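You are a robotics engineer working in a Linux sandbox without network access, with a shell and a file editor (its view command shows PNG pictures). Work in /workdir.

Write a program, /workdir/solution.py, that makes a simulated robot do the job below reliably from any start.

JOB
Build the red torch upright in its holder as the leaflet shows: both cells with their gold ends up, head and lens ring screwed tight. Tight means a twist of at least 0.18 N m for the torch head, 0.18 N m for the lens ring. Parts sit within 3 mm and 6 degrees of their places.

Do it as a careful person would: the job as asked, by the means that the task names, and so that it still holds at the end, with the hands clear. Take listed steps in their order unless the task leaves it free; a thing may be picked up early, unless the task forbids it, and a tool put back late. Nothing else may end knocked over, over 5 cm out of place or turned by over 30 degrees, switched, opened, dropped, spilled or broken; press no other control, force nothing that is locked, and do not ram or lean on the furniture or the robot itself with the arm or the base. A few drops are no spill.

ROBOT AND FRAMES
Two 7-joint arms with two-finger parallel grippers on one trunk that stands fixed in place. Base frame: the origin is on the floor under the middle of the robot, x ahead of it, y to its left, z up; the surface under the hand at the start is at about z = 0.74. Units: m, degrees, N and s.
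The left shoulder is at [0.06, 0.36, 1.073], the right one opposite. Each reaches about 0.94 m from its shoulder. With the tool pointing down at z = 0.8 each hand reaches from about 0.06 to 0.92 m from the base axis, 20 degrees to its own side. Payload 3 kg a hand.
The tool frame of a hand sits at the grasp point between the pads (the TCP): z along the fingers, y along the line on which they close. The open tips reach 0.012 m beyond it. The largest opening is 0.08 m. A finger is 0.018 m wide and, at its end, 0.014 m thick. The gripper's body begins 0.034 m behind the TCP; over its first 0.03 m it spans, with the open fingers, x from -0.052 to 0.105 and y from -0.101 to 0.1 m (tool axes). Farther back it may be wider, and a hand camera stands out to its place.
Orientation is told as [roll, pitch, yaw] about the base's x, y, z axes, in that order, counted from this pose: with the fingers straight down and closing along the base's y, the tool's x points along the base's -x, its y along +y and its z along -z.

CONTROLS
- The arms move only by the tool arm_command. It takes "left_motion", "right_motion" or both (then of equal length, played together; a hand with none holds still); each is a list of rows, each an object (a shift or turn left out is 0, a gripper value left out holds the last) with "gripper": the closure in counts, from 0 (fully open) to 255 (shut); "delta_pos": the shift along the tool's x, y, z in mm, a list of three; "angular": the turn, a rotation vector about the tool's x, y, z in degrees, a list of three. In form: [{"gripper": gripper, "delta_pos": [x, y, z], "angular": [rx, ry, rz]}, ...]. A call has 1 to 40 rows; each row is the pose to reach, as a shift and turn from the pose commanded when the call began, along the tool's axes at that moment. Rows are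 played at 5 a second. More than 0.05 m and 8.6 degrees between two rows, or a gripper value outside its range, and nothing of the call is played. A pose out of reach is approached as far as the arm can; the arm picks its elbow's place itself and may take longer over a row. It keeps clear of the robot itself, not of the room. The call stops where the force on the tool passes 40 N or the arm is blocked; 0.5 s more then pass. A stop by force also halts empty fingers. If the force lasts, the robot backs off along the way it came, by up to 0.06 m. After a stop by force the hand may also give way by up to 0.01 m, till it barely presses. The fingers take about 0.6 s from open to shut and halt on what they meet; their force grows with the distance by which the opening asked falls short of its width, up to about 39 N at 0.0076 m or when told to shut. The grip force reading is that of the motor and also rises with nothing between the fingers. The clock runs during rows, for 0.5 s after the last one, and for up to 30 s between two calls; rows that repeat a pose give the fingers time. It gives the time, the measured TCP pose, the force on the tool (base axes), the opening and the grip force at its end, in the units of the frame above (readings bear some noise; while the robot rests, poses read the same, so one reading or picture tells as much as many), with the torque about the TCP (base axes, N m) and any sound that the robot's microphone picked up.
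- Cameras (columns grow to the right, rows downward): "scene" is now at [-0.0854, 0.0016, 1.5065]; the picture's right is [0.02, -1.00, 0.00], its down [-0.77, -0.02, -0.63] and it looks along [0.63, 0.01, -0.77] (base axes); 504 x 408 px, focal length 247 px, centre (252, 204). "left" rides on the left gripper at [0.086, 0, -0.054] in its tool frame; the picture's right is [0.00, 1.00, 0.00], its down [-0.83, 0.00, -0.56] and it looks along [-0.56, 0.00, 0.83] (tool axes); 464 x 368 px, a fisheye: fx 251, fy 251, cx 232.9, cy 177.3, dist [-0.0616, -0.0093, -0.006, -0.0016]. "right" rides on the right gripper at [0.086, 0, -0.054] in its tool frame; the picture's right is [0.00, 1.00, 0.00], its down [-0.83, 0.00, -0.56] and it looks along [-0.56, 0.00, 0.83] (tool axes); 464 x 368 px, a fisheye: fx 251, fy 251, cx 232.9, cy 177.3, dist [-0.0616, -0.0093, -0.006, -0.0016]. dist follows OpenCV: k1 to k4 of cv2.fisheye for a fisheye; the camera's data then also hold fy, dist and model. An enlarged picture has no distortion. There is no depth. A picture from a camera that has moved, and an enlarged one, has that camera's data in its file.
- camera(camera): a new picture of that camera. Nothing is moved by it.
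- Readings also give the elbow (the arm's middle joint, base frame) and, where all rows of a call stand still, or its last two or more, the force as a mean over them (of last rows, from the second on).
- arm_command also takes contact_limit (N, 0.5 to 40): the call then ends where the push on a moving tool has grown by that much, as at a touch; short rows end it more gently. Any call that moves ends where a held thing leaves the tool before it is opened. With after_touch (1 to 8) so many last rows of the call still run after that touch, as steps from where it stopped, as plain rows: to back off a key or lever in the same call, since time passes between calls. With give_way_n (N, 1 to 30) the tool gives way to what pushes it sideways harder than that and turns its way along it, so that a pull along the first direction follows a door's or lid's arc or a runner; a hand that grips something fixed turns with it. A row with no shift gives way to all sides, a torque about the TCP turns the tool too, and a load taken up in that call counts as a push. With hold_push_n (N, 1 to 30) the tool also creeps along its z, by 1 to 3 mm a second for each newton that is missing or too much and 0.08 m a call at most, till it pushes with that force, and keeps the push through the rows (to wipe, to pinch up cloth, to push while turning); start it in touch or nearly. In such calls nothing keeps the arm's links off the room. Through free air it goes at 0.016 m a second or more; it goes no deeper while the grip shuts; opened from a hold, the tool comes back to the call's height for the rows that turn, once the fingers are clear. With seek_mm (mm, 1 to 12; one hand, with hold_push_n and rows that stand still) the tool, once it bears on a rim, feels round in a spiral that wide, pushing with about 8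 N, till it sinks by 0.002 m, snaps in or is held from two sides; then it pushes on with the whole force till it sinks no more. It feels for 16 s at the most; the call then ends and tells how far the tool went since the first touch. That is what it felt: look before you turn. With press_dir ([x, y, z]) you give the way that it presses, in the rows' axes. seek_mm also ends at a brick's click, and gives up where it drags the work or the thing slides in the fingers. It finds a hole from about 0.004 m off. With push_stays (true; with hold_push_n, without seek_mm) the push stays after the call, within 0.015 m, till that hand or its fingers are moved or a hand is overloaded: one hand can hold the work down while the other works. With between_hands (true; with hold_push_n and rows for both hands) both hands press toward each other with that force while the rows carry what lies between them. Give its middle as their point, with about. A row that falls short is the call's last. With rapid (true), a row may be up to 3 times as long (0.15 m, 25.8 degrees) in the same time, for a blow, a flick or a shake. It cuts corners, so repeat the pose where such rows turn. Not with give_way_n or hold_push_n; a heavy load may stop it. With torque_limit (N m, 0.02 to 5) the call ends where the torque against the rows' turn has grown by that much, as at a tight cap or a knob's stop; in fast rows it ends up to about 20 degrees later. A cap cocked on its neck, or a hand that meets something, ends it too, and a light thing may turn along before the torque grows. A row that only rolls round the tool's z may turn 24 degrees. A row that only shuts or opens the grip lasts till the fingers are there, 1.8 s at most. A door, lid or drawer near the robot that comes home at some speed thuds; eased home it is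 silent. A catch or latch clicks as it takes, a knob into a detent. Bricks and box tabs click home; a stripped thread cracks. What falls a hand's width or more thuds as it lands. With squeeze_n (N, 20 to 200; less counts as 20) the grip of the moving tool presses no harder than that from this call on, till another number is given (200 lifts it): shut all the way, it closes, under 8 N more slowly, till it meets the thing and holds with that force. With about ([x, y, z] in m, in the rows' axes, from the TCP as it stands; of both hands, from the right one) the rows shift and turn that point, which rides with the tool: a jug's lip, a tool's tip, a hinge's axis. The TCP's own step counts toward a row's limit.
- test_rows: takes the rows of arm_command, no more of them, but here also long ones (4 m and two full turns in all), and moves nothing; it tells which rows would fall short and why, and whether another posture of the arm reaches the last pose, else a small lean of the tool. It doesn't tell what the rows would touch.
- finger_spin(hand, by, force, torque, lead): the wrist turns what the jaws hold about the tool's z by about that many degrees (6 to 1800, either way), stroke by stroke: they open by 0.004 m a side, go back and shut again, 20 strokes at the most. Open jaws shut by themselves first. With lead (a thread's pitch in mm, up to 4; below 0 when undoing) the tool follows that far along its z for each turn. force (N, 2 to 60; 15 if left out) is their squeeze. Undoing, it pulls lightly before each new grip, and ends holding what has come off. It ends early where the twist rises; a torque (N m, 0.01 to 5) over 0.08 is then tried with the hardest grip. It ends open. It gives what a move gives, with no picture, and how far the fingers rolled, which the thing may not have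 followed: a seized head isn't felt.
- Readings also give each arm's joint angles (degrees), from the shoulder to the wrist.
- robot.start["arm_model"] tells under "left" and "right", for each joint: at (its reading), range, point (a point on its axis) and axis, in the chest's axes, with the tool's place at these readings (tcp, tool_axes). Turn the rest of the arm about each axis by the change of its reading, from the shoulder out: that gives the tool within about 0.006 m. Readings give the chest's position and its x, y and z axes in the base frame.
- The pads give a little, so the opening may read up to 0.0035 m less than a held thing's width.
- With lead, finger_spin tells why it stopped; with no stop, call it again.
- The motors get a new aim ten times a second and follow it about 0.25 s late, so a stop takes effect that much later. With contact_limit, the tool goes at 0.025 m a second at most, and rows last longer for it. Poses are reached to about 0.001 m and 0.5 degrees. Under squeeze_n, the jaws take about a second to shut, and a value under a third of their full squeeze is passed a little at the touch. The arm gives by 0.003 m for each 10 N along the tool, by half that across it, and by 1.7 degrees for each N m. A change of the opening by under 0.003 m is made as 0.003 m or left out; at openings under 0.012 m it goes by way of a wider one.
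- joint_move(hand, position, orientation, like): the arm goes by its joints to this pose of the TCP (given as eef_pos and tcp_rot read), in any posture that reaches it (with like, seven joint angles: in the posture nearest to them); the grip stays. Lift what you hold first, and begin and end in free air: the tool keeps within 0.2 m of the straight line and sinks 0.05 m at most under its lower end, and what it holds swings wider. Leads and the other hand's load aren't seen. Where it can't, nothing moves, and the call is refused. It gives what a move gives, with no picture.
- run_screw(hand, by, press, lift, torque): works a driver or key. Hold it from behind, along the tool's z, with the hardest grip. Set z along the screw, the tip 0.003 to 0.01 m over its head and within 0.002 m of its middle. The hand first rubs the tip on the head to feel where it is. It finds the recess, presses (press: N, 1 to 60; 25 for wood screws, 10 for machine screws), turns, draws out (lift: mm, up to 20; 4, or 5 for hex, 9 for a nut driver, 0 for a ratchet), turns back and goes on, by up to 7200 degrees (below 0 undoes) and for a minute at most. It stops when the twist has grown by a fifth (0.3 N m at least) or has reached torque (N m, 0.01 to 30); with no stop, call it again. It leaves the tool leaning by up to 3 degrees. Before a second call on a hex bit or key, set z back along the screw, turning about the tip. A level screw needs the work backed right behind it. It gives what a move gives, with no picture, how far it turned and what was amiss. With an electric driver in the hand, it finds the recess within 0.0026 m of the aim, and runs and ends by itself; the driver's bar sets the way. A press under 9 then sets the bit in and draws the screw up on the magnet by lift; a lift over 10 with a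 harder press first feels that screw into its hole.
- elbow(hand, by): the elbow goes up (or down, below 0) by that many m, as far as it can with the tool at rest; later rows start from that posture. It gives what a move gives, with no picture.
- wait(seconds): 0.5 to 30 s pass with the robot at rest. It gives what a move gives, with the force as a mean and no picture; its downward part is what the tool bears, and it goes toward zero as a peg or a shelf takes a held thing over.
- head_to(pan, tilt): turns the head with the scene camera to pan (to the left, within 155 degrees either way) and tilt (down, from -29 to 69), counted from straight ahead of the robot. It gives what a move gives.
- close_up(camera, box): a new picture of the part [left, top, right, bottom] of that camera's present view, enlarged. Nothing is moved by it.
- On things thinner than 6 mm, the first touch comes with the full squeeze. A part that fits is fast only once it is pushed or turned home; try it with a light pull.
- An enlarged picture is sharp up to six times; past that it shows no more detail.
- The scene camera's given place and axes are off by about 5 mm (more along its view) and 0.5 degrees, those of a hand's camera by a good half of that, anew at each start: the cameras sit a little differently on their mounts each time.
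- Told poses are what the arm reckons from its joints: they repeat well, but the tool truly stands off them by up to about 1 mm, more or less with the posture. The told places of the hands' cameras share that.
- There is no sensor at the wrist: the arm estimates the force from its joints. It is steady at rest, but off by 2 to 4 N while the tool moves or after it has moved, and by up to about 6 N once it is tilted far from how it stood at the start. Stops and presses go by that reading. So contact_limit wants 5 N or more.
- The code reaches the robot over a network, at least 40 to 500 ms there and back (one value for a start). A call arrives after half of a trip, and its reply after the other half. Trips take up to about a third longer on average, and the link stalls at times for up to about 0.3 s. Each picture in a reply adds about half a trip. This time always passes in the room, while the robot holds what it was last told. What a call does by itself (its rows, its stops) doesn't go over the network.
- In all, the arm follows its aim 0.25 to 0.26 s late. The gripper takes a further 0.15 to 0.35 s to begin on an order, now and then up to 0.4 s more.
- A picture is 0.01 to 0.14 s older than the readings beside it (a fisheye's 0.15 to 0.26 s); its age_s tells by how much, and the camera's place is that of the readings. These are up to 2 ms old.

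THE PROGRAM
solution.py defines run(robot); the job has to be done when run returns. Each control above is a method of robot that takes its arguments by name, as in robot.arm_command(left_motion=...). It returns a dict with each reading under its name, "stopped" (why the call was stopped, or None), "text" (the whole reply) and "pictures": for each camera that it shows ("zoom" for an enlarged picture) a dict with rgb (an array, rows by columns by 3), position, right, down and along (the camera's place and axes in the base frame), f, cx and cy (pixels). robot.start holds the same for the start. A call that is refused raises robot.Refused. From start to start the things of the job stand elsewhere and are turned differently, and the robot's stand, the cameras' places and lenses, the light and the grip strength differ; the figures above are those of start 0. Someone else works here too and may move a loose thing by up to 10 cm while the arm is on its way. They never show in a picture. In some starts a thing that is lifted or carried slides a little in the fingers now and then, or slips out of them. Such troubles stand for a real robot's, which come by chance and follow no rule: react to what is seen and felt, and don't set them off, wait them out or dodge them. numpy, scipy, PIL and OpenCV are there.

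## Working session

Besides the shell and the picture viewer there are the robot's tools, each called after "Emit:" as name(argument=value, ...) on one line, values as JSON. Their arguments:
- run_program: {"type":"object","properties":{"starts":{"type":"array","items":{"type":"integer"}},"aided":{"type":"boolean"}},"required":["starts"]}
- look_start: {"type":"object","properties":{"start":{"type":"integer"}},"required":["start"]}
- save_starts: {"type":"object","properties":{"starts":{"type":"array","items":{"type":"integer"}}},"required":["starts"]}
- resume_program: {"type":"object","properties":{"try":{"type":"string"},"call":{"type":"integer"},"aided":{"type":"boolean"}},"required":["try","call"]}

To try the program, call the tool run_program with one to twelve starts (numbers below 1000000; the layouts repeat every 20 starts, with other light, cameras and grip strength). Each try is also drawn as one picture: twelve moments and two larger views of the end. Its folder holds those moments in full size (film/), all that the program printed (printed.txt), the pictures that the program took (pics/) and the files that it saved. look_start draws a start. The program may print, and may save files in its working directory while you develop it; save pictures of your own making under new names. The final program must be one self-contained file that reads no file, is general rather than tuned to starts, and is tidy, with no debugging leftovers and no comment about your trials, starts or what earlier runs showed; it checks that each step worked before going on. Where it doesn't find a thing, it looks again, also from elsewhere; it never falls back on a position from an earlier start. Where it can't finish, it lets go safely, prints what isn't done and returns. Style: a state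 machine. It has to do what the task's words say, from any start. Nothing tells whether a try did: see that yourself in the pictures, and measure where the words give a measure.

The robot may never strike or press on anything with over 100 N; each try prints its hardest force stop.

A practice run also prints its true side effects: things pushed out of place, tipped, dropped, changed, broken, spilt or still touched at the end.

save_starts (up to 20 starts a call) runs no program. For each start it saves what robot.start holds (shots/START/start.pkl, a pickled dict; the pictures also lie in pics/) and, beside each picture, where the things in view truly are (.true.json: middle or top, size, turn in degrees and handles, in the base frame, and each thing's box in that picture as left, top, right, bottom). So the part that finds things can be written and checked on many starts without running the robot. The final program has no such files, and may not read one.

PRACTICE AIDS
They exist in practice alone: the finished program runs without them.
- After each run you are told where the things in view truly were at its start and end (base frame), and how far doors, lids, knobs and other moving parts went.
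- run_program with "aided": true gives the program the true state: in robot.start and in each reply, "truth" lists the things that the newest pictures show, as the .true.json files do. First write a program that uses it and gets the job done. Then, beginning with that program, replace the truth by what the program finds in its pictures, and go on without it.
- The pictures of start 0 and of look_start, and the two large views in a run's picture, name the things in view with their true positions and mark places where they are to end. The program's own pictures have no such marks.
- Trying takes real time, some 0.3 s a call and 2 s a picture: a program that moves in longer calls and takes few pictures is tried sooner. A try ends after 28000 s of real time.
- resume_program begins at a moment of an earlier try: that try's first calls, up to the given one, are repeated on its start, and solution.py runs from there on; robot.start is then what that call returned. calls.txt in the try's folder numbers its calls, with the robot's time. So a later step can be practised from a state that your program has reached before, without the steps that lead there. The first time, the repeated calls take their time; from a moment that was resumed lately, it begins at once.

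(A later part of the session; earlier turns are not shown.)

```bash
cd /workdir && sed -n 1,330p src/e_job.py
```

```text
# ---------------------------------------------------------------------------------------------
# The job
# ---------------------------------------------------------------------------------------------

TRIES_PER_STEP = 24
SQUEEZE = 30
TOUCH = 7
LOST = 'left the tool'
NUDGES = [(0, 0, 0), (1, 0, 2), (-1, 0, -2), (0, 1, -2), (0, -1, 2), (0, 0, 0)]     # mm, mm, degrees


class State(Enum):
    SURVEY = auto()
    CALIBRATE = auto()
    SEARCH = auto()
    PLAN = auto()
    APPROACH = auto()
    GRASP = auto()
    SET_DOWN = auto()
    CARRY = auto()
    INSERT = auto()
    SCREW = auto()
    CHECK = auto()
    FINISH = auto()
    GIVE_UP = auto()
    END = auto()


class Job:
    """The state machine. Each state is the method of its name and gives the next state."""

    def __init__(self, robot):
        self.robot = robot
        self.arms = [Arm(robot, 'left'), Arm(robot, 'right')]
        self.views = []             # (arm, wide view) from the survey
        self.holder = None
        self.chart = None
        self.loose = []             # the parts that are known to be on the table
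        self.index = 0              # how many steps are done
        self.step = STEPS[0]        # the step whose part is in hand: the next one, unless a part is moved early
        self.tries = 0
        self.part = None
        self.goal = None            # where the hand is to take the part
        self.held = None            # the part in the tool's frame
        self.last_fit = None        # the same as the camera last saw it, with the usual share of fitting edges
        self.done = False           # the hand felt the step go through
        self.trouble = ''

    def run(self, state=State.SURVEY):
        while state is not State.END:
            try:
                state = getattr(self, state.name.lower())()
            except self.robot.Refused as refusal:
                self.trouble = f'the robot refused a call: {refusal}'
                state = State.END if state is State.GIVE_UP else State.GIVE_UP

    # -- What is known ------------------------------------------------------------------------

    @property
    def early(self):
        return self.step is not STEPS[self.index]

    @property
    def shape(self):
        return self.step.shape

    @property
    def opening(self):
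        return self.shape.width(self.shape.waist) + PLAY

    def built(self, count=None):
        holder = self.arm.holder or self.holder
        steps = STEPS[:count or self.index]
        return [Thing(HOLDER, holder)] + [Thing(step.shape, Pose(holder.along(step.home))) for step in steps]

    def room(self, without=None):
        return Room(self.chart, self.built() + [thing for thing in self.loose if thing is not without])

    def missing(self):
        """The shapes that are still to be built in and whose places are not known."""
        shapes = [step.shape for step in STEPS[self.index:]]
        for thing in self.loose:
            shapes.remove(thing.shape)
        return shapes

    def is_new(self, thing):
        return thing.shape in self.missing() and not any(map(thing.is_part_of, self.built()[:1] + self.loose))

    def holds(self):
        return self.arm.gap > 0.012 and LOST not in (self.arm.reply['stopped'] or '')

    def may_try_again(self):
        self.tries += 1
        self.trouble = f'the {self.shape.name} could not be put in its place'
        return self.tries <= TRIES_PER_STEP

    def advance(self, index):
        self.index, self.tries, self.part = index, 0, None
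        return State.PLAN if index < len(STEPS) else State.FINISH

    def lost(self):
        """Notes where the part left the hand. Over the torch it may have fallen into its place."""
        self.part, self.held = Thing(self.shape, self.arm.tool * self.held), None
        self.arm.grip(self.opening)
        over_torch = np.linalg.norm((self.part.middle - self.holder.at)[:2]) < 0.02
        return State.CHECK if over_torch and not self.early else State.SEARCH

    # -- Looking ------------------------------------------------------------------------------

    def candidates(self, views, spots, least, fallen=False):
        """What may be a missing part, the likeliest first. Those that are taken meanwhile rule out others."""
        finds = [(fit, Thing(shape, pose)) for shape in dict.fromkeys(self.missing())
                 for fit, pose in search(views, shape, spots, shape.rests if fallen else [0]) if fit > least]
        tried = {}
        for fit, thing in sorted(finds, key=score, reverse=True):
            others = tried.setdefault(thing.shape, [])
            if self.is_new(thing) and not any(map(thing.is_part_of, others)):
                others.append(thing)
                yield thing

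    def survey_zoom(self, thing):
        """An enlarged picture from the hand whose latest wide view shows the thing best."""
        arm, _ = max(self.views[-2:], key=lambda pair: match(pair[1:], thing.shape, thing.middle[None], UP[None])[0])
        return arm.zoom(thing.hull, 0.02)

    def find_holder(self, views):
        for _, guess in search(views, HOLDER, WORK_AREA)[:4]:
            share, pose = fit_holder(self.survey_zoom(Thing(HOLDER, guess)), guess)
            note(f'<holder {share:.2f}>')
            if share > 0.4:
                return Pose(np.r_[pose.at[:2], TABLE_Z], about_z(bearing(pose.axes[:, 0])))
        return None

    def look_around(self, spots, fallen=False):
        """Strikes off the parts that are gone from their places, and looks closely at what may be a missing one."""
        arm, wide = self.arm, self.arm.look()
        self.loose = [thing for thing in self.loose if not wide.lacks(thing)]
        if not self.missing():
            return
        room = self.room()
        open_table = cv2.dilate((self.chart == 0).astype(np.uint8), np.ones((7, 7))) > 0
        in_sight = (thing for thing in self.candidates([wide], spots[open_table[grid_index(spots)]], 0.28, fallen)
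                    if room.clearance(along_line(thing.middle + 0.01 * UP, wide.eye, 4 * MM)[0]) > 0)
        for thing in islice(in_sight, 6):
            view = arm.zoom(thing.hull, 0.022)
            share, thing.pose = identify(view, thing) if fallen else fit_on_table(view, thing.shape, thing.pose, 12 * MM)
            note(f'<{thing.shape.name} {thing.middle.round(3)} {thing.pose.lean} {share:.2f}>')
            if share > 0.5 and self.is_new(thing):
                self.loose.append(thing)

    def follow_slide(self):
        """Looks at the held part and allows for any slide since the grasp."""
        arm, (usual, before) = self.arm, self.last_fit
        share, now = fit_in_hand(arm.zoom((arm.tool * self.held)(self.shape.hull()), 0.012), self.shape, before)
        note(f'slide {((now.at - before.at) * 1e3).round(1)} {np.degrees(now.axis - before.axis).round(1)} {share:.2f}')
        if share > 0.7 * usual:
            self.held = now * before.inverse() * self.held
            self.last_fit = usual, now

    # -- Moving about -------------------------------------------------------------------------

    def travel(self, goal, gap=None):
        arm = self.arm
        load = None if self.held is None else self.held(self.shape.hull())
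        return arm.follow(self.room().route(arm, arm.stance, goal, max(arm.gap, gap or 0), load), gap)

    def use(self, arm):
        """Makes this the working arm, with the other one out of its way."""
        for other in self.arms:
            if other is not arm:
                self.park(other)
        self.arm = arm

    def park(self, arm):
        """Holds the hand out at its own side. Drawn in closer, the elbow would swing toward the wall."""
        rest = Stance(np.array([0.6, 0.34 * arm.side, 1.08]))
        if np.linalg.norm(arm.stance.at - rest.at) > 0.03:
            self.arm = arm
            self.travel(rest)

    def put_down(self):
        """Sets the held part on the table and lifts the hand off it; tells whether it stayed in the hand so long."""
        arm, goal = self.arm, self.best_setting()
        note(f'to {goal.at.round(3)} yaw {goal.yaw:.0f} tilt {goal.tilt:.0f} lean {(goal.pose * self.held).lean}')
        self.travel(goal.shifted(0.015 * UP))
        if self.holds():
            arm.move(goal.shifted(-MM * UP), 0.004, contact_limit=TOUCH)
        if not self.holds():
            return False
        self.part, self.held = Thing(self.shape, self.shape.settled(arm.tool * self.held)), None
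        self.loose.append(self.part)
        arm.grip(arm.gap + PLAY)
        arm.move(arm.stance.shifted(0.06 * UP), 0.02)
        return True

    # -- Choosing stances ---------------------------------------------------------------------

    def grasps(self, part, yaws):
        """Stances that take the part across its diameter. One that lies may also be met askew, or by its ends."""
        if part.upright:
            return [Stance(part.pose.along(self.step.grip), *turned) for turned in product(yaws, range(-40, 41, 10))]
        stances = []
        for yaw in yaws:
            points = [part.pose.along(part.shape.heel)]
            if part.lying:
                yaw += wrap(bearing(part.pose.axis) - yaw, 10)
                points = [part.pose.along(height) for height in {part.shape.heel, part.shape.waist}]
                if abs(wrap(yaw - bearing(part.pose.axis), 180)) > 45:
                    points = [np.r_[part.middle[:2], part.hull[:, 2].max() - 9 * MM]]
            for point, tilt in product(points, (-45, -35, *range(-25, 30, 5), 35, 45)):
                stance = Stance(point, yaw, tilt)
                stance = stance.shifted(-3 * MM * stance.pose.axis)
                most = max(2 * MM, TABLE_Z + 0.018 - stance.at[2])
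                stances.append(stance.shifted(np.clip(0.5 * MM - stance.above_table(), 0, most) * UP))
        return [stance for stance in stances if stance.above_table() > 0 and part.opening(stance) < FULL_GAP]

    def hover(self, part, stance):
        return stance.at_height(max(part.hull[:, 2].max() + 0.04, TABLE_Z + 0.08))

    def grasp_options(self, arm, part):
        """The cost and stance of each way in which the arm can take the part and go on with it."""
        room, with_part, beside_torch = self.room(part), self.room(), Room(self.chart, set(self.loose) - {part})
        ahead, onward = bearing(part.middle - arm.shoulder), {}
        for stance in self.grasps(part, ahead + arm.side * np.arange(-180, 91, 10)):
            spare = min(arm.spare_reach(stance), arm.spare_reach(self.hover(part, stance)))
            clearance = room.around(arm, stance, part.opening(stance)) if spare > 0 else 0
            if clearance < MM or with_part.clearance(stance.pose(HAND_BODY)) == 0:
                continue
            held = part.held_in(stance)
            grasp = *held.at.round(3), *held.axis.round(2)
            if grasp not in onward:
                onward[grasp] = self.placings(arm, held, beside_torch) if part.upright else self.turnings(held)
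            if not onward[grasp]:
                continue
            if part.upright:
                cost = min(cost + abs(stance.yaw - yaw) / 600 for cost, yaw in onward[grasp])
                cost += (0.1 + abs(stance.tilt) / 60) * (stance.tilt != 0) * (2 if self.step.thread else 1)
            else:
                cost = 1 + onward[grasp][0][0] + abs(stance.tilt) / 150 + abs(stance.yaw - ahead) / 900
                cost += (part.skew(stance) / 20) ** 2 + abs(held.axis[1])
            yield cost + risk(clearance, spare), stance

    def best_grasp(self, parts):
        """The cost, arm, part and stance of the best way to take one of the parts."""
        options = [(cost + 0.15 * (arm is not self.arm) + 0.3 * np.linalg.norm(part.middle - arm.shoulder),
                    arm, part, stance)
                   for part in parts for arm in self.arms for cost, stance in self.grasp_options(arm, part)]
        return min(options, key=score, default=(np.inf, None, None, None))

    def hemmed_in(self):
        """A part of a later step that can be taken now, but hardly once the torch has grown; with that step."""
        for part in self.loose:
            if part.shape is not self.shape and np.linalg.norm(part.middle - self.holder.at) < 0.2:
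                now, later = copy(self), copy(self)
                later.index = LAST_STEP[part.shape]
                later.loose = [thing for thing in self.loose if LAST_STEP[thing.shape] >= later.index]
                now.step = later.step = STEPS[later.index]
                cost = later.best_grasp([part])[0]
                if cost > 1.3 and now.best_grasp([part])[0] < min(cost - 0.6, 2):
                    return [part], now.step
        return None

    def neighbours(self, parts):
        """The other parts that may be in the way of a hand at these, the nearest first."""
        others = [(min(np.linalg.norm(thing.middle - part.middle) for part in parts), thing)
                  for thing in self.loose if thing not in parts]
        return [thing for distance, thing in sorted(others, key=score) if distance < 0.15]

    def placing(self, arm, held, height, yaw):
        """The stance that holds the part upright on the torch's axis with its underside at that height."""
        stance = Stance(np.zeros(3), yaw, np.degrees(np.arctan2(held.axis[0], -held.axis[2])))
        return stance.shifted(arm.holder.along(height) - stance.pose(held.at))

    def keyed_yaw(self, arm, held, yaw):
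        """The yaw nearest to the given one at which the held part fits the holder."""
        if self.shape is not BARREL:
            return yaw
        flat = (self.placing(arm, held, 0, yaw).pose * held).axes[:, 0]
        return yaw + wrap(bearing(arm.holder.axes[:, 0]) - bearing(flat), 60)

    def placings(self, arm, held, room):
        """The cost and yaw of each way to bring the held part to the torch."""
        step, options = self.step, []
        ahead = bearing(arm.holder.at - arm.shoulder)
        for yaw in {round(self.keyed_yaw(arm, held, ahead + arm.side * a), 3) for a in range(-180, 91, 15)}:
            low, high = (self.placing(arm, held, h, yaw) for h in (max(step.seat, step.mouth - 0.03), step.mouth + 0.02))
            spare = min(arm.spare_reach(low), arm.spare_reach(high))
            clearance = room.around(arm, low, self.opening) if spare > 0 else 0
            if clearance > 4 * MM:
                options.append((risk(clearance, spare) + abs(yaw - ahead) / 900, yaw))
        return options

    def turnings(self, held):
        """The cost and a stance for each tilt at which the held part can be set on the table, the best first.

        The best one leaves it nearest to upright, with the least to fall when the fingers open.
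        """
        shape, options = self.shape, []
        for tilt in range(-44, 91, 2):
            tool = Stance(np.zeros(3), 0, tilt).pose
            stance = Stance((TABLE_Z - (tool * held)(shape.hull())[:, 2].min()) * UP, 0, tilt)
            short = max(MM - stance.above_table(), 0)
            if short < 10 * MM:
                lean = (tool * held).lean
                fall = shape.rise[lean] - shape.rise[shape.settles(lean)] + short
                outcome = np.mean([shape.settles(min(lean + error, 180)) for error in (3, 8, 13, 18)])
                cost = outcome / 20 + fall / (10 * MM) + abs(tilt) / 150
                options.append((cost, stance.shifted(short * UP)))
        return sorted(options, key=score)

    def best_setting(self):
        """The best stance in which to set the held part down on open table; failing that, where it was taken."""
        arm, room, start = self.arm, Room(self.chart, self.built(len(STEPS)) + self.loose), self.arm.stance
        spots = GRID[::8, ::8].reshape(-1, 3)
        free = np.minimum(cv2.distanceTransform((self.chart == 0).astype(np.uint8), cv2.DIST_L2, 5) * CELL_SIZE,
                          room.space[0])[grid_index(spots)]
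        costs = 6 * np.exp(-free / 0.03) + np.linalg.norm((spots - start.at)[:, :2], axis=1)
        costs += 4 * np.maximum(np.linalg.norm((spots - arm.shoulder)[:, :2], axis=1) - 0.6, 0)
        turnings = self.turnings(self.held)
        options = []
        for (turn_cost, turning), spot, yaw in product(turnings[:2] + turnings[3::5], np.argsort(costs)[:30],
                                                       range(-180, 91, 30)):
            if options and turn_cost + costs[spot] > min(options, key=score)[0]:
                continue
            ahead = bearing(spots[spot] - arm.shoulder)
            stance = Stance(np.zeros(3), ahead + arm.side * yaw, turning.tilt)
            part = Thing(self.shape, self.shape.settled(stance.pose * self.held))
```

```bash
cd /workdir && sed -n 331,600p src/e_job.py
```

```text
            stance = stance.shifted(spots[spot] - part.middle).at_height(turning.at[2])
            spare = min(arm.spare_reach(stance), arm.spare_reach(stance.shifted(0.08 * UP)))
            clearance = room.around(arm, stance, self.opening, self.held(self.shape.hull())) if spare > 0 else 0
            way = (between.shifted(0.08 * UP) for between in start.toward(stance, 0.1, 25))
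            if clearance > 0.012 and all(arm.spare_reach(between) > -0.01 for between in way):
                askew = abs(wrap(bearing(-part.pose.axis) - ahead + 90 * arm.side)) / 100 if part.lying else 0
                options.append((turn_cost + costs[spot] + risk(clearance / 2, spare) + askew
                                + abs(stance.yaw - start.yaw) / 900, stance))
        return min(options, key=score, default=(0, self.goal))[1]

    # -- States -------------------------------------------------------------------------------

    def survey(self):
        """Looks over the table with both hands, from one place after another, until all is found."""
        self.views = [(arm, arm.view(self.robot.start['pictures'][arm.hand])) for arm in self.arms]
        for x, y, tilt in ((0.64, 0.20, 12), (0.54, 0.24, 0), (0.70, 0.26, 5)):
            paths = []
            for arm in self.arms:
                start = arm.stance
                raised = start.at_height(max(start.at[2], 1.06))
                paths.append(start.toward(raised)
                             + raised.toward(Stance(np.array([x, y * arm.side, 1.10]), -90 * arm.side, tilt)))
            count = max(map(len, paths)) + 2
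            reply = self.robot.arm_command(**{f'{arm.hand}_motion': arm.rows((path + path[-1:] * count)[:count])
                                              for arm, path in zip(self.arms, paths)})
            for arm in self.arms:
                arm.reply = reply
                self.views.append((arm, arm.look()))
            views = [view for _, view in self.views]
            self.holder = self.holder or self.find_holder(views)
            if self.holder is None:
                continue
            for thing in islice(self.candidates(views, WORK_AREA, 0.35), 14):
                share, pose = fit_on_table(self.survey_zoom(thing), thing.shape, thing.pose, 12 * MM)
                note(f'{thing.shape.name[:4]} {share:.2f}')
                if share > 0.45:
                    self.loose.append(Thing(thing.shape, pose))
            if not self.missing():
                break
        if self.holder is None:
            self.trouble = 'the holder was not found'
            return State.GIVE_UP
        for thing in self.candidates(views, WORK_AREA, 0.45):
            self.loose.append(thing)
        self.chart = chart(views, self.built() + self.loose)
        return State.CALIBRATE

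    def calibrate(self):
        """Learns from views of the empty holder how each camera sits, and where the holder is for its arm."""
        barrels = [thing for thing in self.loose if thing.shape is BARREL] or self.built()
        for arm in sorted(self.arms, key=lambda arm: -np.linalg.norm(arm.shoulder - barrels[0].middle)):
            self.use(arm)
            room, views = self.room(), []
            ahead = bearing(self.holder.at - arm.shoulder)
            for height, yaw in ((0.3, -80), (0.11, -80), (0.11, -10), (0.11, 60), (0.25, 30), (0.14, -40), (0.14, -130)):
                stance = arm.within_reach(Stance(self.holder.along(height), ahead + arm.side * yaw))
                while room.around(arm, stance, FULL_GAP) < MARGIN + 5 * MM and stance.at[2] < CEILING:
                    stance = stance.shifted(0.01 * UP)
                self.travel(stance)
                views.append(arm.zoom(self.holder.along(0.02), 0.065))
                result = calibrate(views, self.holder) if len(views) > 3 else None
                if result and result[2] < 0.8:
                    arm.mount, arm.holder = result[:2]
                    note(f'res {result[2]:.2f} views {len(views)}')
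                    break
            else:
                self.trouble = f'the {arm.hand} camera could not be matched to the holder'
                return State.GIVE_UP
        for arm, view in self.views:
            view.remount(arm.mount)
        views = [view for _, view in self.views]
        self.holder = self.arm.holder
        for thing in self.loose:
            for _, pose in search(views, thing.shape, thing.pose.at + plane(AHEAD, LEFT, 10 * MM, 2 * MM))[:1]:
                thing.pose = pose
        self.chart = chart(views, self.built() + self.loose)
        return State.PLAN

    def search(self):
        """Looks for the part of this step again, from one place after another, however it may have come to rest."""
        last = self.part.middle if self.part else self.holder.at
        around = [self.holder.at + [x, y, 0] for y in (0.25, -0.22) for x in (-0.1, 0.08)]
        for place in [last] + sorted(around, key=lambda place: np.linalg.norm(place - last)) + [self.holder.at]:
            arm = self.arm if self.arm.side * place[1] > -0.12 else next(a for a in self.arms if a is not self.arm)
            self.use(arm)
            yaw = np.clip(arm.side * arm.stance.yaw, -120, 40) * arm.side
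            self.travel(arm.within_reach(Stance(np.array([max(place[0], 0.55), place[1], 1.03]), yaw, 10)), FULL_GAP)
            self.loose, self.part = [thing for thing in self.loose if thing is not self.part], None
            self.look_around(WORK_AREA, fallen=True)
            if self.shape not in self.missing():
                break
        if any(thing.shape is self.shape for thing in self.loose):
            return State.PLAN
        self.trouble = f'the {self.shape.name} was not found'
        return State.GIVE_UP

    def plan(self):
        """Chooses the part, the arm and the grasp that leave the most room at both ends of the way."""
        self.step = STEPS[self.index]
        if not self.may_try_again():
            return State.GIVE_UP
        parts = [thing for thing in self.loose if thing.shape is self.shape]
        if not parts:
            return State.SEARCH
        parts, self.step = self.tries < 5 and self.hemmed_in() or (parts, self.step)
        _, arm, self.part, self.goal = self.best_grasp(parts)
        for neighbour in self.neighbours(parts) if arm is None else ():
            self.step = STEPS[LAST_STEP[neighbour.shape]]
            _, arm, self.part, self.goal = self.best_grasp([neighbour])
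            if arm is not None:
                break
        if arm is None:
            self.trouble = f'there is no room to take the {self.shape.name}'
            return State.GIVE_UP
        self.use(arm)
        return State.APPROACH

    def approach(self):
        """Goes above the part and measures where it is now."""
        arm, part = self.arm, self.part
        self.travel(self.hover(part, self.goal), part.opening(self.goal))
        before, expected = set(self.loose), part.pose
        self.look_around(WORK_AREA[np.linalg.norm(WORK_AREA - part.middle, axis=1) < 0.2])
        if set(self.loose) != before:
            return State.PLAN
        undisturbed = part.upright and self.tries == 1
        view = arm.zoom(part.hull, 0.014 if undisturbed else 0.02)
        share, pose = fit_on_table(view, part.shape, expected, 20 * MM) if undisturbed else identify(view, part)
        note(f'share {share:.2f} moved {np.linalg.norm(pose.at - expected.at) * 1e3:.1f} lean {pose.lean}')
        if share < 0.45:
            return State.SEARCH
        part.pose = pose
        height = (self.goal.at - expected.at) @ expected.axis
        self.goal = self.goal.shifted((pose.along(height) - expected.along(height)) * [1, 1, 0])
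        as_planned = pose.axis @ expected.axis > 0.995 and arm.spare_reach(self.goal) > -5 * MM
        return State.GRASP if as_planned and self.room(part).around(arm, self.goal, arm.gap) > 0 else State.PLAN

    def grasp(self):
        """Goes down round the part, takes it and measures how it sits between the fingers."""
        arm, part = self.arm, self.part
        above, opening = self.hover(part, self.goal), arm.gap
        lined_up = above.shifted(-0.012 * UP)
        if not arm.follow(arm.stance.toward(lined_up, 0.005) + lined_up.toward(self.goal, 0.005), contact_limit=TOUCH):
            arm.grip(0, squeeze_n=SQUEEZE)
            if self.holds() and (not part.upright or abs(arm.gap + PLAY - self.opening) < 4 * MM):
                view = arm.zoom(part.hull, 0.008)
                self.held = part.held_in(arm.stance)
                share, pose = fit_resting(view, part.shape, view.tool * self.held)
                if share > 0.3:
                    self.held = view.tool.inverse() * pose
                self.last_fit = fit_in_hand(view, part.shape, self.held)
                self.loose = [thing for thing in self.loose if thing is not part]
                return State.CARRY if part.upright and not self.early else State.SET_DOWN
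            arm.grip(opening)
        arm.move(arm.stance.at_height(above.at[2]), 0.02)
        return State.SEARCH

    def set_down(self):
        """Turns a fallen part toward upright, moves a hemmed-in one into the open, or lets go to take it afresh."""
        return State.PLAN if self.put_down() else self.lost()

    def carry(self):
        """Brings the part above the torch."""
        arm = self.arm
        options = self.placings(arm, self.held, Room(self.chart, self.loose))
        if not options:
            return State.SET_DOWN
        _, yaw = min((cost + abs(yaw - arm.stance.yaw) / 600, yaw) for cost, yaw in options)
        self.travel(self.placing(arm, self.held, self.step.mouth + 0.025, yaw))
        return State.INSERT if self.holds() else self.lost()

    def insert(self):
        """Lowers the part into its place until it is felt or found to be there; where it catches, tries close by."""
        arm, step, yaw = self.arm, self.step, self.arm.stance.yaw
        for dx, dy, twist in NUDGES:
            self.follow_slide()
            yaw = self.keyed_yaw(arm, self.held, yaw)
            depth = step.seat
            if step.sunk:
                tips = self.placing(arm, self.held, 0, yaw).pose(finger_blocks(0)[0])[:, 2].min() - TABLE_Z
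                depth = max(depth, step.mouth + 1.5 * MM - tips)
            entry, end = (self.placing(arm, self.held, height, yaw + twist).shifted(np.array([dx, dy, 0]) * MM)
                          for height in (step.mouth + 6 * MM, depth if depth > step.seat else depth - 3 * MM))
            arm.follow(arm.stance.toward(entry, 0.005) + entry.toward(end, 0.004), contact_limit=TOUCH)
            if not self.holds():
                return self.lost()
            if (arm.tool * self.held).at[2] - TABLE_Z < depth + 2.5 * MM:
                note(f'z {((arm.tool * self.held).at[2] - TABLE_Z) * 1e3:.1f}')
                self.held = None
                if step.thread:
                    return State.SCREW
                arm.grip(self.opening)
                self.done = True
                return State.CHECK
            arm.move(self.placing(arm, self.held, step.mouth + 0.015, yaw), 0.01)
            if not self.holds():
                return self.lost()
        return State.SET_DOWN

    def screw(self):
        """Turns the seated part until it is tight, with the hand in line with the torch."""
        arm, height = self.arm, self.step.seat + self.step.grip
        off = (arm.tool.at - arm.holder.along(height)) * [1, 1, 0.25]
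        if abs(arm.stance.tilt) > 1.5 or np.linalg.norm(off) > 1.2 * MM:
            arm.grip(self.opening)
            arm.move(arm.stance.at_height(TABLE_Z + height + 0.045), 0.02)
            stances = {a: Stance(a.holder.along(height), bearing(a.holder.at - a.shoulder)) for a in self.arms}
            arm = max(stances, key=lambda a: min(a.spare_reach(stances[a]), 0.02) + 0.005 * (a is self.arm))
            self.use(arm)
            self.travel(stances[arm].shifted(0.045 * UP), self.opening)
            arm.move(stances[arm], 0.005, contact_limit=TOUCH)
        for _ in range(3):
            arm.reply = self.robot.finger_spin(hand=arm.hand, by=1300, torque=TIGHT_TWIST, lead=PITCH_MM)
            self.done = 'rose to the torque' in arm.reply['text']
            if self.done:
                break
        return State.CHECK

    def check(self):
        """Lifts the hand off and looks whether the part sits where it should."""
        arm, step = self.arm, self.step
        outer = STEPS[0] if step.shape is CELL else step
        expected = Pose(arm.holder.along(outer.home))
        top = expected.along(outer.shape.height)
        arm.move(arm.stance.at_height(max(top[2] + 0.045, arm.tool.at[2])), 0.02)
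        view = arm.zoom(top - 0.005 * UP, 0.04)
        share, pose = fit_in_torch(view, outer, expected)
        off = pose.along(outer.shape.height) - top
        note(f'share {share:.2f} off {(off * 1e3).round(1)} tilt {np.degrees(pose.axis[:2]).round(1)}')
        done, self.done = self.done, False
        in_line = share > 0.45 and np.hypot(*off[:2]) < 3 * MM and pose.lean < 5
        if step.shape is CELL:
            upper_end = view.project(arm.holder.along(STEPS[2].home + CELL.height) + plane(AHEAD, LEFT, 3 * MM))
            if view.sample(view.image, upper_end).max(axis=1).mean() > 0.8:
                return self.advance(3)
            return self.advance(2) if done and self.index == 1 else State.SEARCH
        if in_line and abs(off[2]) < 2.5 * MM and (done or not step.thread):
            return self.advance(self.index + 1)
        if not self.may_try_again():
            return State.GIVE_UP
        if in_line and step.thread and off[2] < step.thread + 2.5 * MM:
            return State.SCREW
        if share > 0.6:
            self.part = Thing(step.shape, pose)
            self.goal = Stance(pose.along(step.grip), arm.stance.yaw)
            return State.GRASP
        return State.SEARCH

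    def finish(self):
        self.park(self.arm)
        print('The torch is built.')
        return State.END

    def give_up(self):
        """Tells what is left, sets down what the hand holds and takes the hand away."""
        print(f'Not done: {self.trouble}. Left to do: ' + ', '.join(step.shape.name for step in STEPS[self.index:]))
        if self.held is not None and not self.put_down():
            self.lost()
        if self.chart is not None:
            self.park(self.arm)
        return State.END


def risk(clearance, spare_reach):
    """A cost that grows steeply as the room round the hand or the reach of the arm runs out."""
    return 3 * np.exp(-clearance / (6 * MM)) + 0.6 * np.exp(-spare_reach / (15 * MM))


def run(robot):
    Job(robot).run()
```

```bash
cd /workdir && cat dev/x_skew.py dev/ev2.py dev/t_tr.py; ls runs/023_start38; python3 dev/ev3.py 023 | grep start38
```

```text
_carry=Job.carry; _grasps=Job.grasps; _grasp=Job.grasp; _D={'skew':None}
def _laying(self):
    if 'rng' not in _D:
        _D['rng']=rng=np.random.default_rng(int(self.robot.start['pictures']['left']['rgb'].sum()))
        _D['which']=set(rng.choice([0,1,3,4,5,6],4,replace=False,p=[.06,.24,.12,.2,.2,.18]).tolist()); _say('DROPS',_D['which'])
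    rng=_D['rng']
    if self.index not in _D['which']: return _carry(self)
    _D['which'].discard(self.index); sh=self.shape
    tilt=self.goal.tilt+{RING:88,LAMP:66,BARREL:62,HEAD:58}.get(sh,52); tool=Stance(np.zeros(3),0,tilt).pose
    st=Stance((TABLE_Z-(tool*self.held)(sh.hull())[:,2].min())*UP,0,tilt); st=st.shifted(max(0,MM-st.above_table())*UP)
    self.turnings=lambda held:[(0,st)]
    ok=self.put_down(); del self.turnings
    _D['skew']=rng.choice([20,30] if sh is BARREL else [30,40,50,60,70,80,90]); _say(f'DROP {sh.name} skew {_D["skew"]}')
    return State.SEARCH if ok else self.lost()
def _only(self,part,yaws):
    all_=_grasps(self,part,yaws)
    if not(part.lying and _D['skew']): return all_
    return [s for s in all_ if abs(abs(wrap(s.yaw-bearing(part.pose.axis),180))-_D['skew'])<3] or all_
def _taking(self):
    p=self.part; k=wrap(self.goal.yaw-bearing(p.pose.axis),180); n=self.robot.n; r=_grasp(self)
    if p.lying:
        t=min(CTX['truth'],key=lambda t:np.linalg.norm(t['centre']-p.middle)); _D['skew']=None
        e='' if self.held is None else f"err {np.linalg.norm((self.arm.tool*self.held).along(p.shape.height/2)-t['centre'])*1e3:.1f} lean {(self.arm.tool*self.held).lean}/{t['tilt']} y {self.held.axis[1]:.2f}"
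        _say(f'SKEWED {p.shape.name[:4]} {k:.0f} t{self.goal.tilt:.0f} gap {self.arm.gap*1e3:.0f} {e} {r.name}')
    return r
Job.carry=_laying; Job.grasps=_only; Job.grasp=_taking
"""Events around drops: python3 dev/ev2.py RUN [maxlines]"""
import sys,re
on=False;n=0
for l in open(f'/workdir/runs/{sys.argv[1]}/dbg.txt'):
    l=l.rstrip()
    if 'DROP ' in l or 'left the tool' in l: on=True
    if not on: continue
    if 'INSERT->' in l or 'SCREW->' in l: on=False
    if 'TOUCH p' in l and 'heard' not in l and 'leant' not in l and 'stopped in' in l and len(sys.argv)<5: continue
    n+=1
    if n<=int((sys.argv+[0,0])[3] or 0): continue
    print(re.sub(r'; the commanded pose is now the measured one| F\[.*','',l.strip())[:230])
    if len(sys.argv)>2 and n>=int(sys.argv[2]): break
"""Truth trace: python3 dev/t_tr.py RUN NAME N0 N1"""
import sys; sys.path.insert(0,'/workdir/dev')
from dv import *
d=load(sys.argv[1])
for n,name,kw,r in d['rec']:
    if int(sys.argv[3])<=n<=int(sys.argv[4]):
        h=next((k[:-7] for k in kw if k.endswith('_motion')),kw.get('hand'))
        print(n,name,h and (r[h+'_eef_pos'],r[h+'_tcp_rot'],r[h+'_finger_gap'],r[h+'_ft_force']),[(np.round(t['centre'],4).tolist(),round(t['tilt'],1)) for t in r.get('truth') or [] if sys.argv[2] in t['name']])
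calls.txt
dbg.txt
film
film.png
log.pkl
pics
printed.txt
solution.py
start38 |DROP barr found[barr96]/1 set barr0 |DROP cell found[cell89]/1 set cell89 A>P@129(cell 0.98 24.4 89) set cell8 |DROP lamp found[lamp69]/1 set lamp69 |SLIP@196 lamp found[lamp0]/1 |DROP lens found[lens180]/1 set lens89 A>moved@287 A>P@291(lens 0.84 18.0 180) |SLIP@300 lens found[lens180]/1 |SLIP@314 lens found[lens180]/1 set lens89 A>S@335(lens 0.35 25.8 93) found[lens180]/1 |SLIP@349 lens found[lens180]/1 |SLIP@363 lens found[lens180]/1 set lens89 A>S@384(lens 0.19 38.1 88) found[lens180]/1 set lens99 A>moved@405 A>P@409(lens 0.78 18.0 180) set lens89 A>S@425(lens 0.24 30.8 93) found[lens180]/1 set lens99 A>moved@446 A>P@450(lens 0.87 18.0 180) set lens89 A>S@466(lens 0.42 16.9 91) found[lens180]/1 set lens94 A>S@486(lens 0.37 23.9 91) found[lens180]/1 PLAN->GIVE_UP@490
```

```bash
cd /workdir && grep -n "" runs/023_start38/dbg.txt | sed -n '/lens/,$p' | tail -n 90 | cut -c1-220 | head -70
```

```text
88:DROP lens ring skew 50
89:271 587s SEARCH->PLAN  to [ 0.557 -0.16   0.798] yaw -37 tilt 88 lean 88 <lens ring [ 0.566 -0.165  0.749] 180 0.87>
90:271 587s PLAN->APPROACH lens ring right at [ 0.5658 -0.1667  0.7571] yaw 81 tilt -25 clear 24 spare 231
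91:275 595s APPROACH->GRASP  share 0.88 moved 1.2 lean 180
92:279 603s GRASP->SET_DOWN gap 0.0555 held [-1.4 -0.5 -0.6] ax [24.2  0. ] share 0.94
93:283 612s SET_DOWN->PLAN  to [ 0.55  -0.276  0.778] yaw 99 tilt 66 lean 89
94:283 612s PLAN->APPROACH lens ring right at [ 0.5518 -0.2841  0.7892] yaw -31 tilt 0 clear 48 spare 278
95:   stock - ['lens ring [ 0.552 -0.284  0.768]'] + ['lens ring [ 0.556 -0.334  0.749]']
96:287 619s APPROACH->PLAN  <lens ring [ 0.556 -0.334  0.749] 0 0.87>
97:287 619s PLAN->APPROACH lens ring right at [ 0.5557 -0.3337  0.756 ] yaw -27 tilt 0 clear 14 spare 272
98:291 623s APPROACH->PLAN  share 0.84 moved 18.0 lean 180
99:291 623s PLAN->APPROACH lens ring right at [ 0.5569 -0.3315  0.7576] yaw 83 tilt 45 clear 34 spare 198
100:295 630s APPROACH->GRASP  share 0.87 moved 0.5 lean 180
101:299 638s GRASP->SET_DOWN gap 0.0545 held [ 1.3 -0.4  1.6] ax [-40.4  -0. ] share 0.94
102:   [300 640s arm_command] stopped in row 4 (right hand): the held thing left the tool; the commanded pose is now the measured one p[0.5554, -0.331, 0.8155] F[-1.4, -2.2, -0.9]
103:301 642s SET_DOWN->SEARCH  to [ 0.62  -0.252  0.778] yaw 191 tilt -36 lean 99
104:305 647s SEARCH->PLAN  <lens ring [ 0.557 -0.333  0.749] 180 0.94>
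105:305 647s PLAN->APPROACH lens ring right at [ 0.5574 -0.3305  0.7576] yaw 83 tilt 45 clear 34 spare 197
106:309 654s APPROACH->GRASP  share 0.71 moved 0.4 lean 180
107:313 662s GRASP->SET_DOWN gap 0.0547 held [2.2 0.3 1.1] ax [-40.7   0. ] share 0.87
108:   [314 668s arm_command] stopped in row 19 (right hand): the held thing left the tool; the commanded pose is now the measured one p[0.6046, -0.2686, 0.8428] F[-2.0, -1.5, 2.0]
109:315 669s SET_DOWN->SEARCH  to [ 0.619 -0.251  0.778] yaw 191 tilt -36 lean 99
110:319 674s SEARCH->PLAN  <lens ring [ 0.573 -0.271  0.749] 180 0.87>
111:319 674s PLAN->APPROACH lens ring right at [ 0.5721 -0.2722  0.7571] yaw 70 tilt -25 clear 16 spare 249
112:323 681s APPROACH->GRASP  share 0.85 moved 1.1 lean 180
113:327 689s GRASP->SET_DOWN gap 0.0555 held [-1.8 -0.5  0.1] ax [24.2  0. ] share 0.99
114:331 698s SET_DOWN->PLAN  to [ 0.55  -0.275  0.778] yaw 99 tilt 66 lean 89
115:331 698s PLAN->APPROACH lens ring right at [ 0.5516 -0.2842  0.7892] yaw -31 tilt 0 clear 48 spare 278
116:335 705s APPROACH->SEARCH  share 0.35 moved 25.8 lean 93
117:339 711s SEARCH->PLAN  <lens ring [ 0.558 -0.319  0.749] 180 0.87>
118:339 711s PLAN->APPROACH lens ring right at [ 0.5586 -0.3168  0.7576] yaw 85 tilt 45 clear 37 spare 195
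119:343 719s APPROACH->GRASP  share 0.76 moved 1.3 lean 180
120:347 727s GRASP->SET_DOWN gap 0.0555 held [ 1.6 -0.3  0.7] ax [-40.4  -0. ] share 0.82
121:   [349 735s arm_command] stopped in row 1 (right hand): the held thing left the tool; the commanded pose is now the measured one p[0.6187, -0.2503, 0.7914] F[0.0, -2.5, 2.1]
122:350 736s SET_DOWN->SEARCH  to [ 0.62  -0.252  0.778] yaw 191 tilt -36 lean 99
123:354 743s SEARCH->PLAN  <lens ring [ 0.569 -0.251  0.749] 180 0.88>
124:354 743s PLAN->APPROACH lens ring right at [ 0.5691 -0.2523  0.7571] yaw 72 tilt -25 clear 24 spare 249
125:358 750s APPROACH->GRASP  share 0.87 moved 1.0 lean 180
126:362 758s GRASP->SET_DOWN gap 0.0555 held [-2.1 -0.1 -0.1] ax [24.2  0. ] share 0.94
127:   [363 761s arm_command] stopped in row 4 (right hand): the held thing left the tool; the commanded pose is now the measured one p[0.5672, -0.2504, 0.8195] F[0.5, -2.7, 0.4]
128:364 762s SET_DOWN->SEARCH  to [ 0.551 -0.276  0.778] yaw 99 tilt 66 lean 89
129:368 767s SEARCH->PLAN  <lens ring [ 0.569 -0.252  0.749] 180 0.96>
130:368 767s PLAN->APPROACH lens ring right at [ 0.5682 -0.2532  0.7571] yaw 72 tilt -25 clear 26 spare 250
131:372 774s APPROACH->GRASP  share 0.90 moved 0.9 lean 180
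132:376 782s GRASP->SET_DOWN gap 0.0555 held [-2.2 -0.2 -0.8] ax [24.3  0. ] share 0.90
133:380 791s SET_DOWN->PLAN  to [ 0.551 -0.276  0.778] yaw 99 tilt 66 lean 89
134:380 791s PLAN->APPROACH lens ring right at [ 0.552  -0.2847  0.7892] yaw -31 tilt 0 clear 44 spare 278
135:384 797s APPROACH->SEARCH  share 0.19 moved 38.1 lean 88
136:388 803s SEARCH->PLAN  <lens ring [ 0.561 -0.33   0.749] 180 0.85>
137:388 803s PLAN->APPROACH lens ring right at [ 0.561  -0.3279  0.7576] yaw 83 tilt 45 clear 37 spare 194
138:392 811s APPROACH->GRASP  share 0.91 moved 1.2 lean 180
139:396 819s GRASP->SET_DOWN gap 0.0553 held [ 1.6 -0.3  0.6] ax [-40.4  -0. ] share 0.93
140:400 830s SET_DOWN->PLAN  to [ 0.62  -0.252  0.778] yaw 191 tilt -36 lean 99
141:400 830s PLAN->APPROACH lens ring right at [ 0.6154 -0.2526  0.7892] yaw -39 tilt 0 clear 41 spare 211
142:   stock - ['lens ring [ 0.615 -0.253  0.768]'] + ['lens ring [ 0.574 -0.255  0.749]']
143:405 839s APPROACH->PLAN  <lens ring [ 0.574 -0.255  0.749] 0 0.79>
144:405 839s PLAN->APPROACH lens ring right at [ 0.5745 -0.2549  0.756 ] yaw 42 tilt 0 clear 45 spare 244
145:409 844s APPROACH->PLAN  share 0.78 moved 18.0 lean 180
146:409 844s PLAN->APPROACH lens ring right at [ 0.5763 -0.255   0.7571] yaw 132 tilt -25 clear 24 spare 187
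147:413 850s APPROACH->GRASP  share 0.79 moved 1.9 lean 180
148:417 858s GRASP->SET_DOWN gap 0.0555 held [-1.7 -0.6  0.1] ax [24.1  0. ] share 0.88
149:421 868s SET_DOWN->PLAN  to [ 0.55  -0.275  0.778] yaw 99 tilt 66 lean 89
150:421 868s PLAN->APPROACH lens ring right at [ 0.5522 -0.2845  0.7892] yaw -31 tilt 0 clear 44 spare 278
151:425 874s APPROACH->SEARCH  share 0.24 moved 30.8 lean 93
152:429 880s SEARCH->PLAN  <lens ring [ 0.556 -0.327  0.749] 180 0.83>
153:429 880s PLAN->APPROACH lens ring right at [ 0.556  -0.3248  0.7576] yaw 84 tilt 45 clear 41 spare 198
154:433 888s APPROACH->GRASP  share 0.89 moved 1.2 lean 180
155:437 896s GRASP->SET_DOWN gap 0.0555 held [ 1.3 -0.3  0. ] ax [-40.7  -0. ] share 0.85
156:441 907s SET_DOWN->PLAN  to [ 0.619 -0.252  0.778] yaw 191 tilt -36 lean 99
157:441 907s PLAN->APPROACH lens ring right at [ 0.6163 -0.2519  0.7892] yaw -39 tilt 0 clear 45 spare 210
```

```bash
cd /workdir && python3 dev/t_tr.py 023_start38 lens 279 286 | cut -c1-220; python3 dev/t_tr.py 023_start38 lens 327 334| cut -c1-220;  python3 dev/t_tr.py 023_start38 lens 396 402| cut -c1-220; grep -h "SET_DOWN->PLAN" runs/02[23]*/dbg.txt | grep -E "lean (8|9|10)[0-9]" | head -40
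```

```text
279 close_up None [([0.564, -0.164, 0.749], 180)]
280 arm_command ([0.5494, -0.2749, 0.7916], [-0.3, 65.8, 98.5], 0.0555, [1.8, -2.9, -1.8]) [([0.55, -0.281, 0.793], 89)]
281 arm_command ([0.5494, -0.2744, 0.7763], [-0.2, 65.8, 98.6], 0.0555, [0.2, -2.5, 0.8]) [([0.55, -0.281, 0.777], 89)]
282 arm_command ([0.5495, -0.2744, 0.7764], [-0.2, 65.8, 98.6], 0.0686, [0.1, -2.6, 1.2]) []
283 arm_command ([0.5494, -0.2741, 0.836], [-0.2, 65.7, 98.7], 0.0686, [0.1, -2.8, -1.7]) []
284 arm_command ([0.5515, -0.2826, 0.8349], [-0.2, -0.1, -31.5], 0.0616, [0.1, -1.2, -0.5]) []
285 wait None []
286 camera None []
327 close_up None [([0.571, -0.27, 0.749], 180)]
328 arm_command ([0.549, -0.2732, 0.7922], [-0.8, 65.9, 98.2], 0.0555, [0.9, -3.6, -0.3]) [([0.55, -0.28, 0.793], 89)]
329 arm_command ([0.5489, -0.2741, 0.7766], [-0.7, 65.9, 98.3], 0.0555, [0.0, -2.9, 0.1]) [([0.55, -0.281, 0.777], 89)]
330 arm_command ([0.549, -0.2742, 0.7767], [0.5, 65.8, 99.4], 0.0684, [-0.4, -2.8, -0.5]) [([0.557, -0.318, 0.75], 178)]
331 arm_command ([0.5487, -0.2745, 0.8365], [-0.5, 65.8, 98.5], 0.0684, [1.1, -4.1, -2.6]) []
332 arm_command ([0.5509, -0.2817, 0.8343], [0.1, -0.1, -31.2], 0.0614, [0.7, -1.3, 0.1]) []
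333 wait None []
334 camera None []
396 close_up None [([0.56, -0.329, 0.749], 180)]
397 arm_command ([0.6189, -0.2501, 0.7916], [0.1, -36.1, -169.2], 0.0553, [-0.2, -0.3, 1.7]) [([0.612, -0.251, 0.79], 99)]
398 arm_command ([0.6179, -0.2508, 0.776], [0.1, -36.2, -168.7], 0.0553, [-0.9, -1.4, 3.8]) [([0.611, -0.252, 0.774], 99)]
399 arm_command ([0.6179, -0.2508, 0.7761], [0.1, -36.2, -168.7], 0.0673, [-1.0, -1.3, 4.1]) [([0.573, -0.254, 0.752], 177)]
400 arm_command ([0.6174, -0.251, 0.836], [0.1, -36.1, -168.7], 0.0673, [0.8, -1.8, 0.1]) []
401 arm_command ([0.6164, -0.2515, 0.8356], [-0.1, -12.2, 37.7], 0.0623, [-0.1, -1.3, -0.7]) []
402 arm_command ([0.6134, -0.2501, 0.8341], [0.0, 0.3, -38.8], 0.0623, [0.3, -2.2, 0.2]) []
153 324s SET_DOWN->PLAN  to [0.413 0.015 0.756] yaw 135 tilt 4 lean 91
158 291s SET_DOWN->PLAN  to [0.582 0.277 0.767] yaw -97 tilt 54 lean 91
247 530s SET_DOWN->PLAN  to [ 0.456 -0.249  0.774] yaw 105 tilt 62 lean 98
268 570s SET_DOWN->PLAN  to [ 0.455 -0.281  0.774] yaw 101 tilt 62 lean 98
301 632s SET_DOWN->PLAN  to [ 0.425 -0.248  0.77 ] yaw 77 tilt 58 lean 97
211 389s SET_DOWN->PLAN  to [ 0.549 -0.209  0.771] yaw 106 tilt 48 lean 97
149 300s SET_DOWN->PLAN  to [0.653 0.427 0.761] yaw 9 tilt 0 lean 89
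272 597s SET_DOWN->PLAN  to [ 0.502 -0.164  0.769] yaw 204 tilt -30 lean 105
330 709s SET_DOWN->PLAN  to [0.584 0.379 0.778] yaw -87 tilt 66 lean 89
350 747s SET_DOWN->PLAN  to [0.584 0.415 0.772] yaw -83 tilt 60 lean 95
376 793s SET_DOWN->PLAN  to [0.585 0.446 0.772] yaw -80 tilt 60 lean 95
159 294s SET_DOWN->PLAN  to [0.647 0.282 0.764] yaw -7 tilt 0 lean 90
311 647s SET_DOWN->PLAN  to [ 0.619 -0.219  0.778] yaw 194 tilt -36 lean 99
331 678s SET_DOWN->PLAN  to [ 0.614 -0.244  0.778] yaw 101 tilt 66 lean 89
365 736s SET_DOWN->PLAN  to [ 0.615 -0.247  0.772] yaw 101 tilt 60 lean 95
147 304s SET_DOWN->PLAN  to [0.615 0.331 0.76 ] yaw -0 tilt 0 lean 89
265 535s SET_DOWN->PLAN  to [0.611 0.236 0.785] yaw -10 tilt 0 lean 81
381 842s SET_DOWN->PLAN  to [ 0.549 -0.149  0.778] yaw 113 tilt 66 lean 89
109 200s SET_DOWN->PLAN  to [0.644 0.235 0.76 ] yaw -10 tilt 0 lean 89
177 383s SET_DOWN->PLAN  to [ 0.578 -0.02   0.764] yaw 212 tilt 8 lean 90
125 247s SET_DOWN->PLAN  to [ 0.544 -0.164  0.762] yaw 19 tilt 0 lean 89
283 612s SET_DOWN->PLAN  to [ 0.55  -0.276  0.778] yaw 99 tilt 66 lean 89
331 698s SET_DOWN->PLAN  to [ 0.55  -0.275  0.778] yaw 99 tilt 66 lean 89
380 791s SET_DOWN->PLAN  to [ 0.551 -0.276  0.778] yaw 99 tilt 66 lean 89
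400 830s SET_DOWN->PLAN  to [ 0.62  -0.252  0.778] yaw 191 tilt -36 lean 99
421 868s SET_DOWN->PLAN  to [ 0.55  -0.275  0.778] yaw 99 tilt 66 lean 89
441 907s SET_DOWN->PLAN  to [ 0.619 -0.252  0.778] yaw 191 tilt -36 lean 99
462 945s SET_DOWN->PLAN  to [ 0.55  -0.276  0.778] yaw 99 tilt 66 lean 89
482 983s SET_DOWN->PLAN  to [ 0.551 -0.278  0.778] yaw 99 tilt 66 lean 94
145 333s SET_DOWN->PLAN  to [0.547 0.235 0.76 ] yaw -11 tilt 0 lean 89
```

```bash
cd /workdir && for s in 36 39 34; do echo == $s; python3 dev/ev2.py 023_start$s | tail -n 14 | cut -c1-200; done; grep -n -B6 -A3 leant runs/023_start34/dbg.txt | cut -c1-330 | head -30
```

```text
== 36
174 333s PLAN->APPROACH lamp insert left at [0.65   0.2947 0.7576] yaw 54 tilt 45 clear 123 spare 74
178 341s APPROACH->GRASP  share 0.97 moved 0.9 lean 70
182 349s GRASP->SET_DOWN gap 0.0308 held [ 4.6  0.  13.6] ax [-24.  -0.] share 0.21
SKEWED lamp -30 t45 gap 31 err 0.9 lean 70/71 y -0.00 SET_DOWN
186 358s SET_DOWN->PLAN  to [0.649 0.293 0.757] yaw 53 tilt -14 lean 11
186 358s PLAN->APPROACH lamp insert left at [0.6476 0.2922 0.759 ] yaw -27 tilt 0 clear 136 spare 180
190 365s APPROACH->GRASP  share 0.93 moved 6.0 lean 0
194 373s GRASP->CARRY gap 0.0295 held [-0.2  0.1 19.3] ax [ 0. -0.] share 0.95
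199 384s INSERT->CHECK  slide [-0.2  0.   0.1] [ 0.2 -0.   0. ] 0.95 z 140.4
[211 402s arm_command] stopped in row 11 (left hand): the held thing left the tool p[0.5393, 0.1095, 0.8549]
DROP head skew 50
[212 404s arm_command] heard: thud, thud p[0.5395, 0.1099, 0.8551]
231 434s SEARCH->GIVE_UP  to [0.585 0.23  0.778] yaw 76 tilt 58 lean 58
232 439s GIVE_UP->END
== 39
[223 502s arm_command] hardest press of base, trunk or arm so far: 32 N p[0.6603, 0.2304, 1.0309]
[224 503s wait] hardest press of base, trunk or arm so far: 32 N p[0.6602, 0.2304, 1.0308]
[227 508s arm_command] heard: thud, thud, thud | hardest press of base, trunk or arm so far: 32 N p[0.5496, 0.2312, 1.03]
[228 510s wait] hardest press of base, trunk or arm so far: 32 N p[0.5497, 0.2311, 1.03]
[230 514s arm_command] hardest press of base, trunk or arm so far: 32 N p[0.5998, 0.3395, 1.0804]
[231 515s arm_command] hardest press of base, trunk or arm so far: 32 N p[0.6612, -0.2378, 1.028]
[232 517s wait] hardest press of base, trunk or arm so far: 32 N p[0.6613, -0.2377, 1.0279]
[234 521s arm_command] hardest press of base, trunk or arm so far: 32 N p[0.5506, -0.2384, 1.0296]
[235 522s wait] hardest press of base, trunk or arm so far: 32 N p[0.551, -0.2386, 1.0296]
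[237 528s arm_command] hardest press of base, trunk or arm so far: 32 N p[0.5819, -0.0177, 1.0297]
[238 529s wait] hardest press of base, trunk or arm so far: 32 N p[0.5817, -0.0181, 1.0294]
239 529s SEARCH->GIVE_UP  to [0.585 0.268 0.778] yaw 79 tilt 66 lean 66 <lamp insert [0.63  0.274 0.755] 90 0.00> <lamp insert [0.801 0.196 0.755] 91 0.29>
[240 534s arm_command] hardest press of base, trunk or arm so far: 32 N p[0.6006, -0.339, 1.0809]
240 534s GIVE_UP->END
== 34
[392 864s arm_command] hardest press of base, trunk or arm so far: 38 N p[0.5519, -0.1582, 0.7621]
[393 866s arm_command] hardest press of base, trunk or arm so far: 38 N p[0.552, -0.1586, 0.8218]
393 866s SET_DOWN->PLAN  to [ 0.552 -0.159  0.76 ] yaw 113 tilt 48 lean 19
393 866s PLAN->APPROACH lens ring right at [ 0.5516 -0.1551  0.756 ] yaw 33 tilt 0 clear 50 spare 237
[394 870s arm_command] hardest press of base, trunk or arm so far: 38 N p[0.5529, -0.1531, 0.8197]
[395 871s wait] hardest press of base, trunk or arm so far: 38 N p[0.552, -0.1527, 0.8199]
397 871s APPROACH->GRASP  share 0.84 moved 2.0 lean 0
[398 876s arm_command] hardest press of base, trunk or arm so far: 38 N p[0.552, -0.1561, 0.755]
[399 878s arm_command] hardest press of base, trunk or arm so far: 38 N p[0.5519, -0.1561, 0.7548]
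[400 879s wait] hardest press of base, trunk or arm so far: 38 N p[0.5519, -0.1561, 0.7548]
401 879s GRASP->CARRY gap 0.0554 held [-0.2 -0.1 15.7] ax [-0.1  0. ] share 0.98
[402 886s arm_command] hardest press of base, trunk or arm so far: 38 N p[0.679, 0.0323, 0.9745]
[403 887s wait] hardest press of base, trunk or arm so far: 38 N p[0.6789, 0.0321, 0.975]
405 891s INSERT->SCREW  slide [ 0.4  0.2 -0.2] [-0.4  0.1 -0. ] 0.89 z 184.1
113-331 743s GRASP->CARRY gap 0.0453 held [ 0.6  0.  35.8] ax [-0.1  0. ] share 0.89
114-336 756s INSERT->CHECK  slide [-0.2 -0.1  0.1] [ 0.2 -0.   0. ] 0.79 z 164.8
115-339 759s CHECK->PLAN  share 0.96 off [-0.3 -0.2  0.3] tilt [ 0.  -0.2]
116-339 759s PLAN->APPROACH lens ring right at [ 0.7465 -0.1346  0.756 ] yaw 28 tilt 0 clear 40 spare 51
117-343 764s APPROACH->GRASP  share 0.82 moved 2.3 lean 0
118-347 772s GRASP->CARRY gap 0.055 held [-0.1 -0.3 16.3] ax [0.2 0. ] share 0.95
119:   [349 780s arm_command] the right wrist leant on something, up to 38 N | hardest press of base, trunk or arm so far: 38 N p[0.5585, -0.0608, 0.8029] F[-3.2, -3.8, 2.1]
120:   [350 782s arm_command] the right wrist leant on something, up to 38 N | hardest press of base, trunk or arm so far: 38 N p[0.5584, -0.0601, 0.8023] F[-3.9, -4.1, 1.7]
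121:   [351 783s arm_command] the right wrist leant on something, up to 36 N | hardest press of base, trunk or arm so far: 38 N p[0.5562, -0.0647, 0.8563] F[-1.9, -2.9, 2.0]
122-DROP lens ring skew 30
123-   [352 788s arm_command] hardest press of base, trunk or arm so far: 38 N p[0.5559, -0.0556, 1.0299] F[-0.2, -0.6, -0.8]
124-   [353 789s wait] hardest press of base, trunk or arm so far: 38 N p[0.5559, -0.0554, 1.0297] F[0.1, -0.3, -0.8]
```

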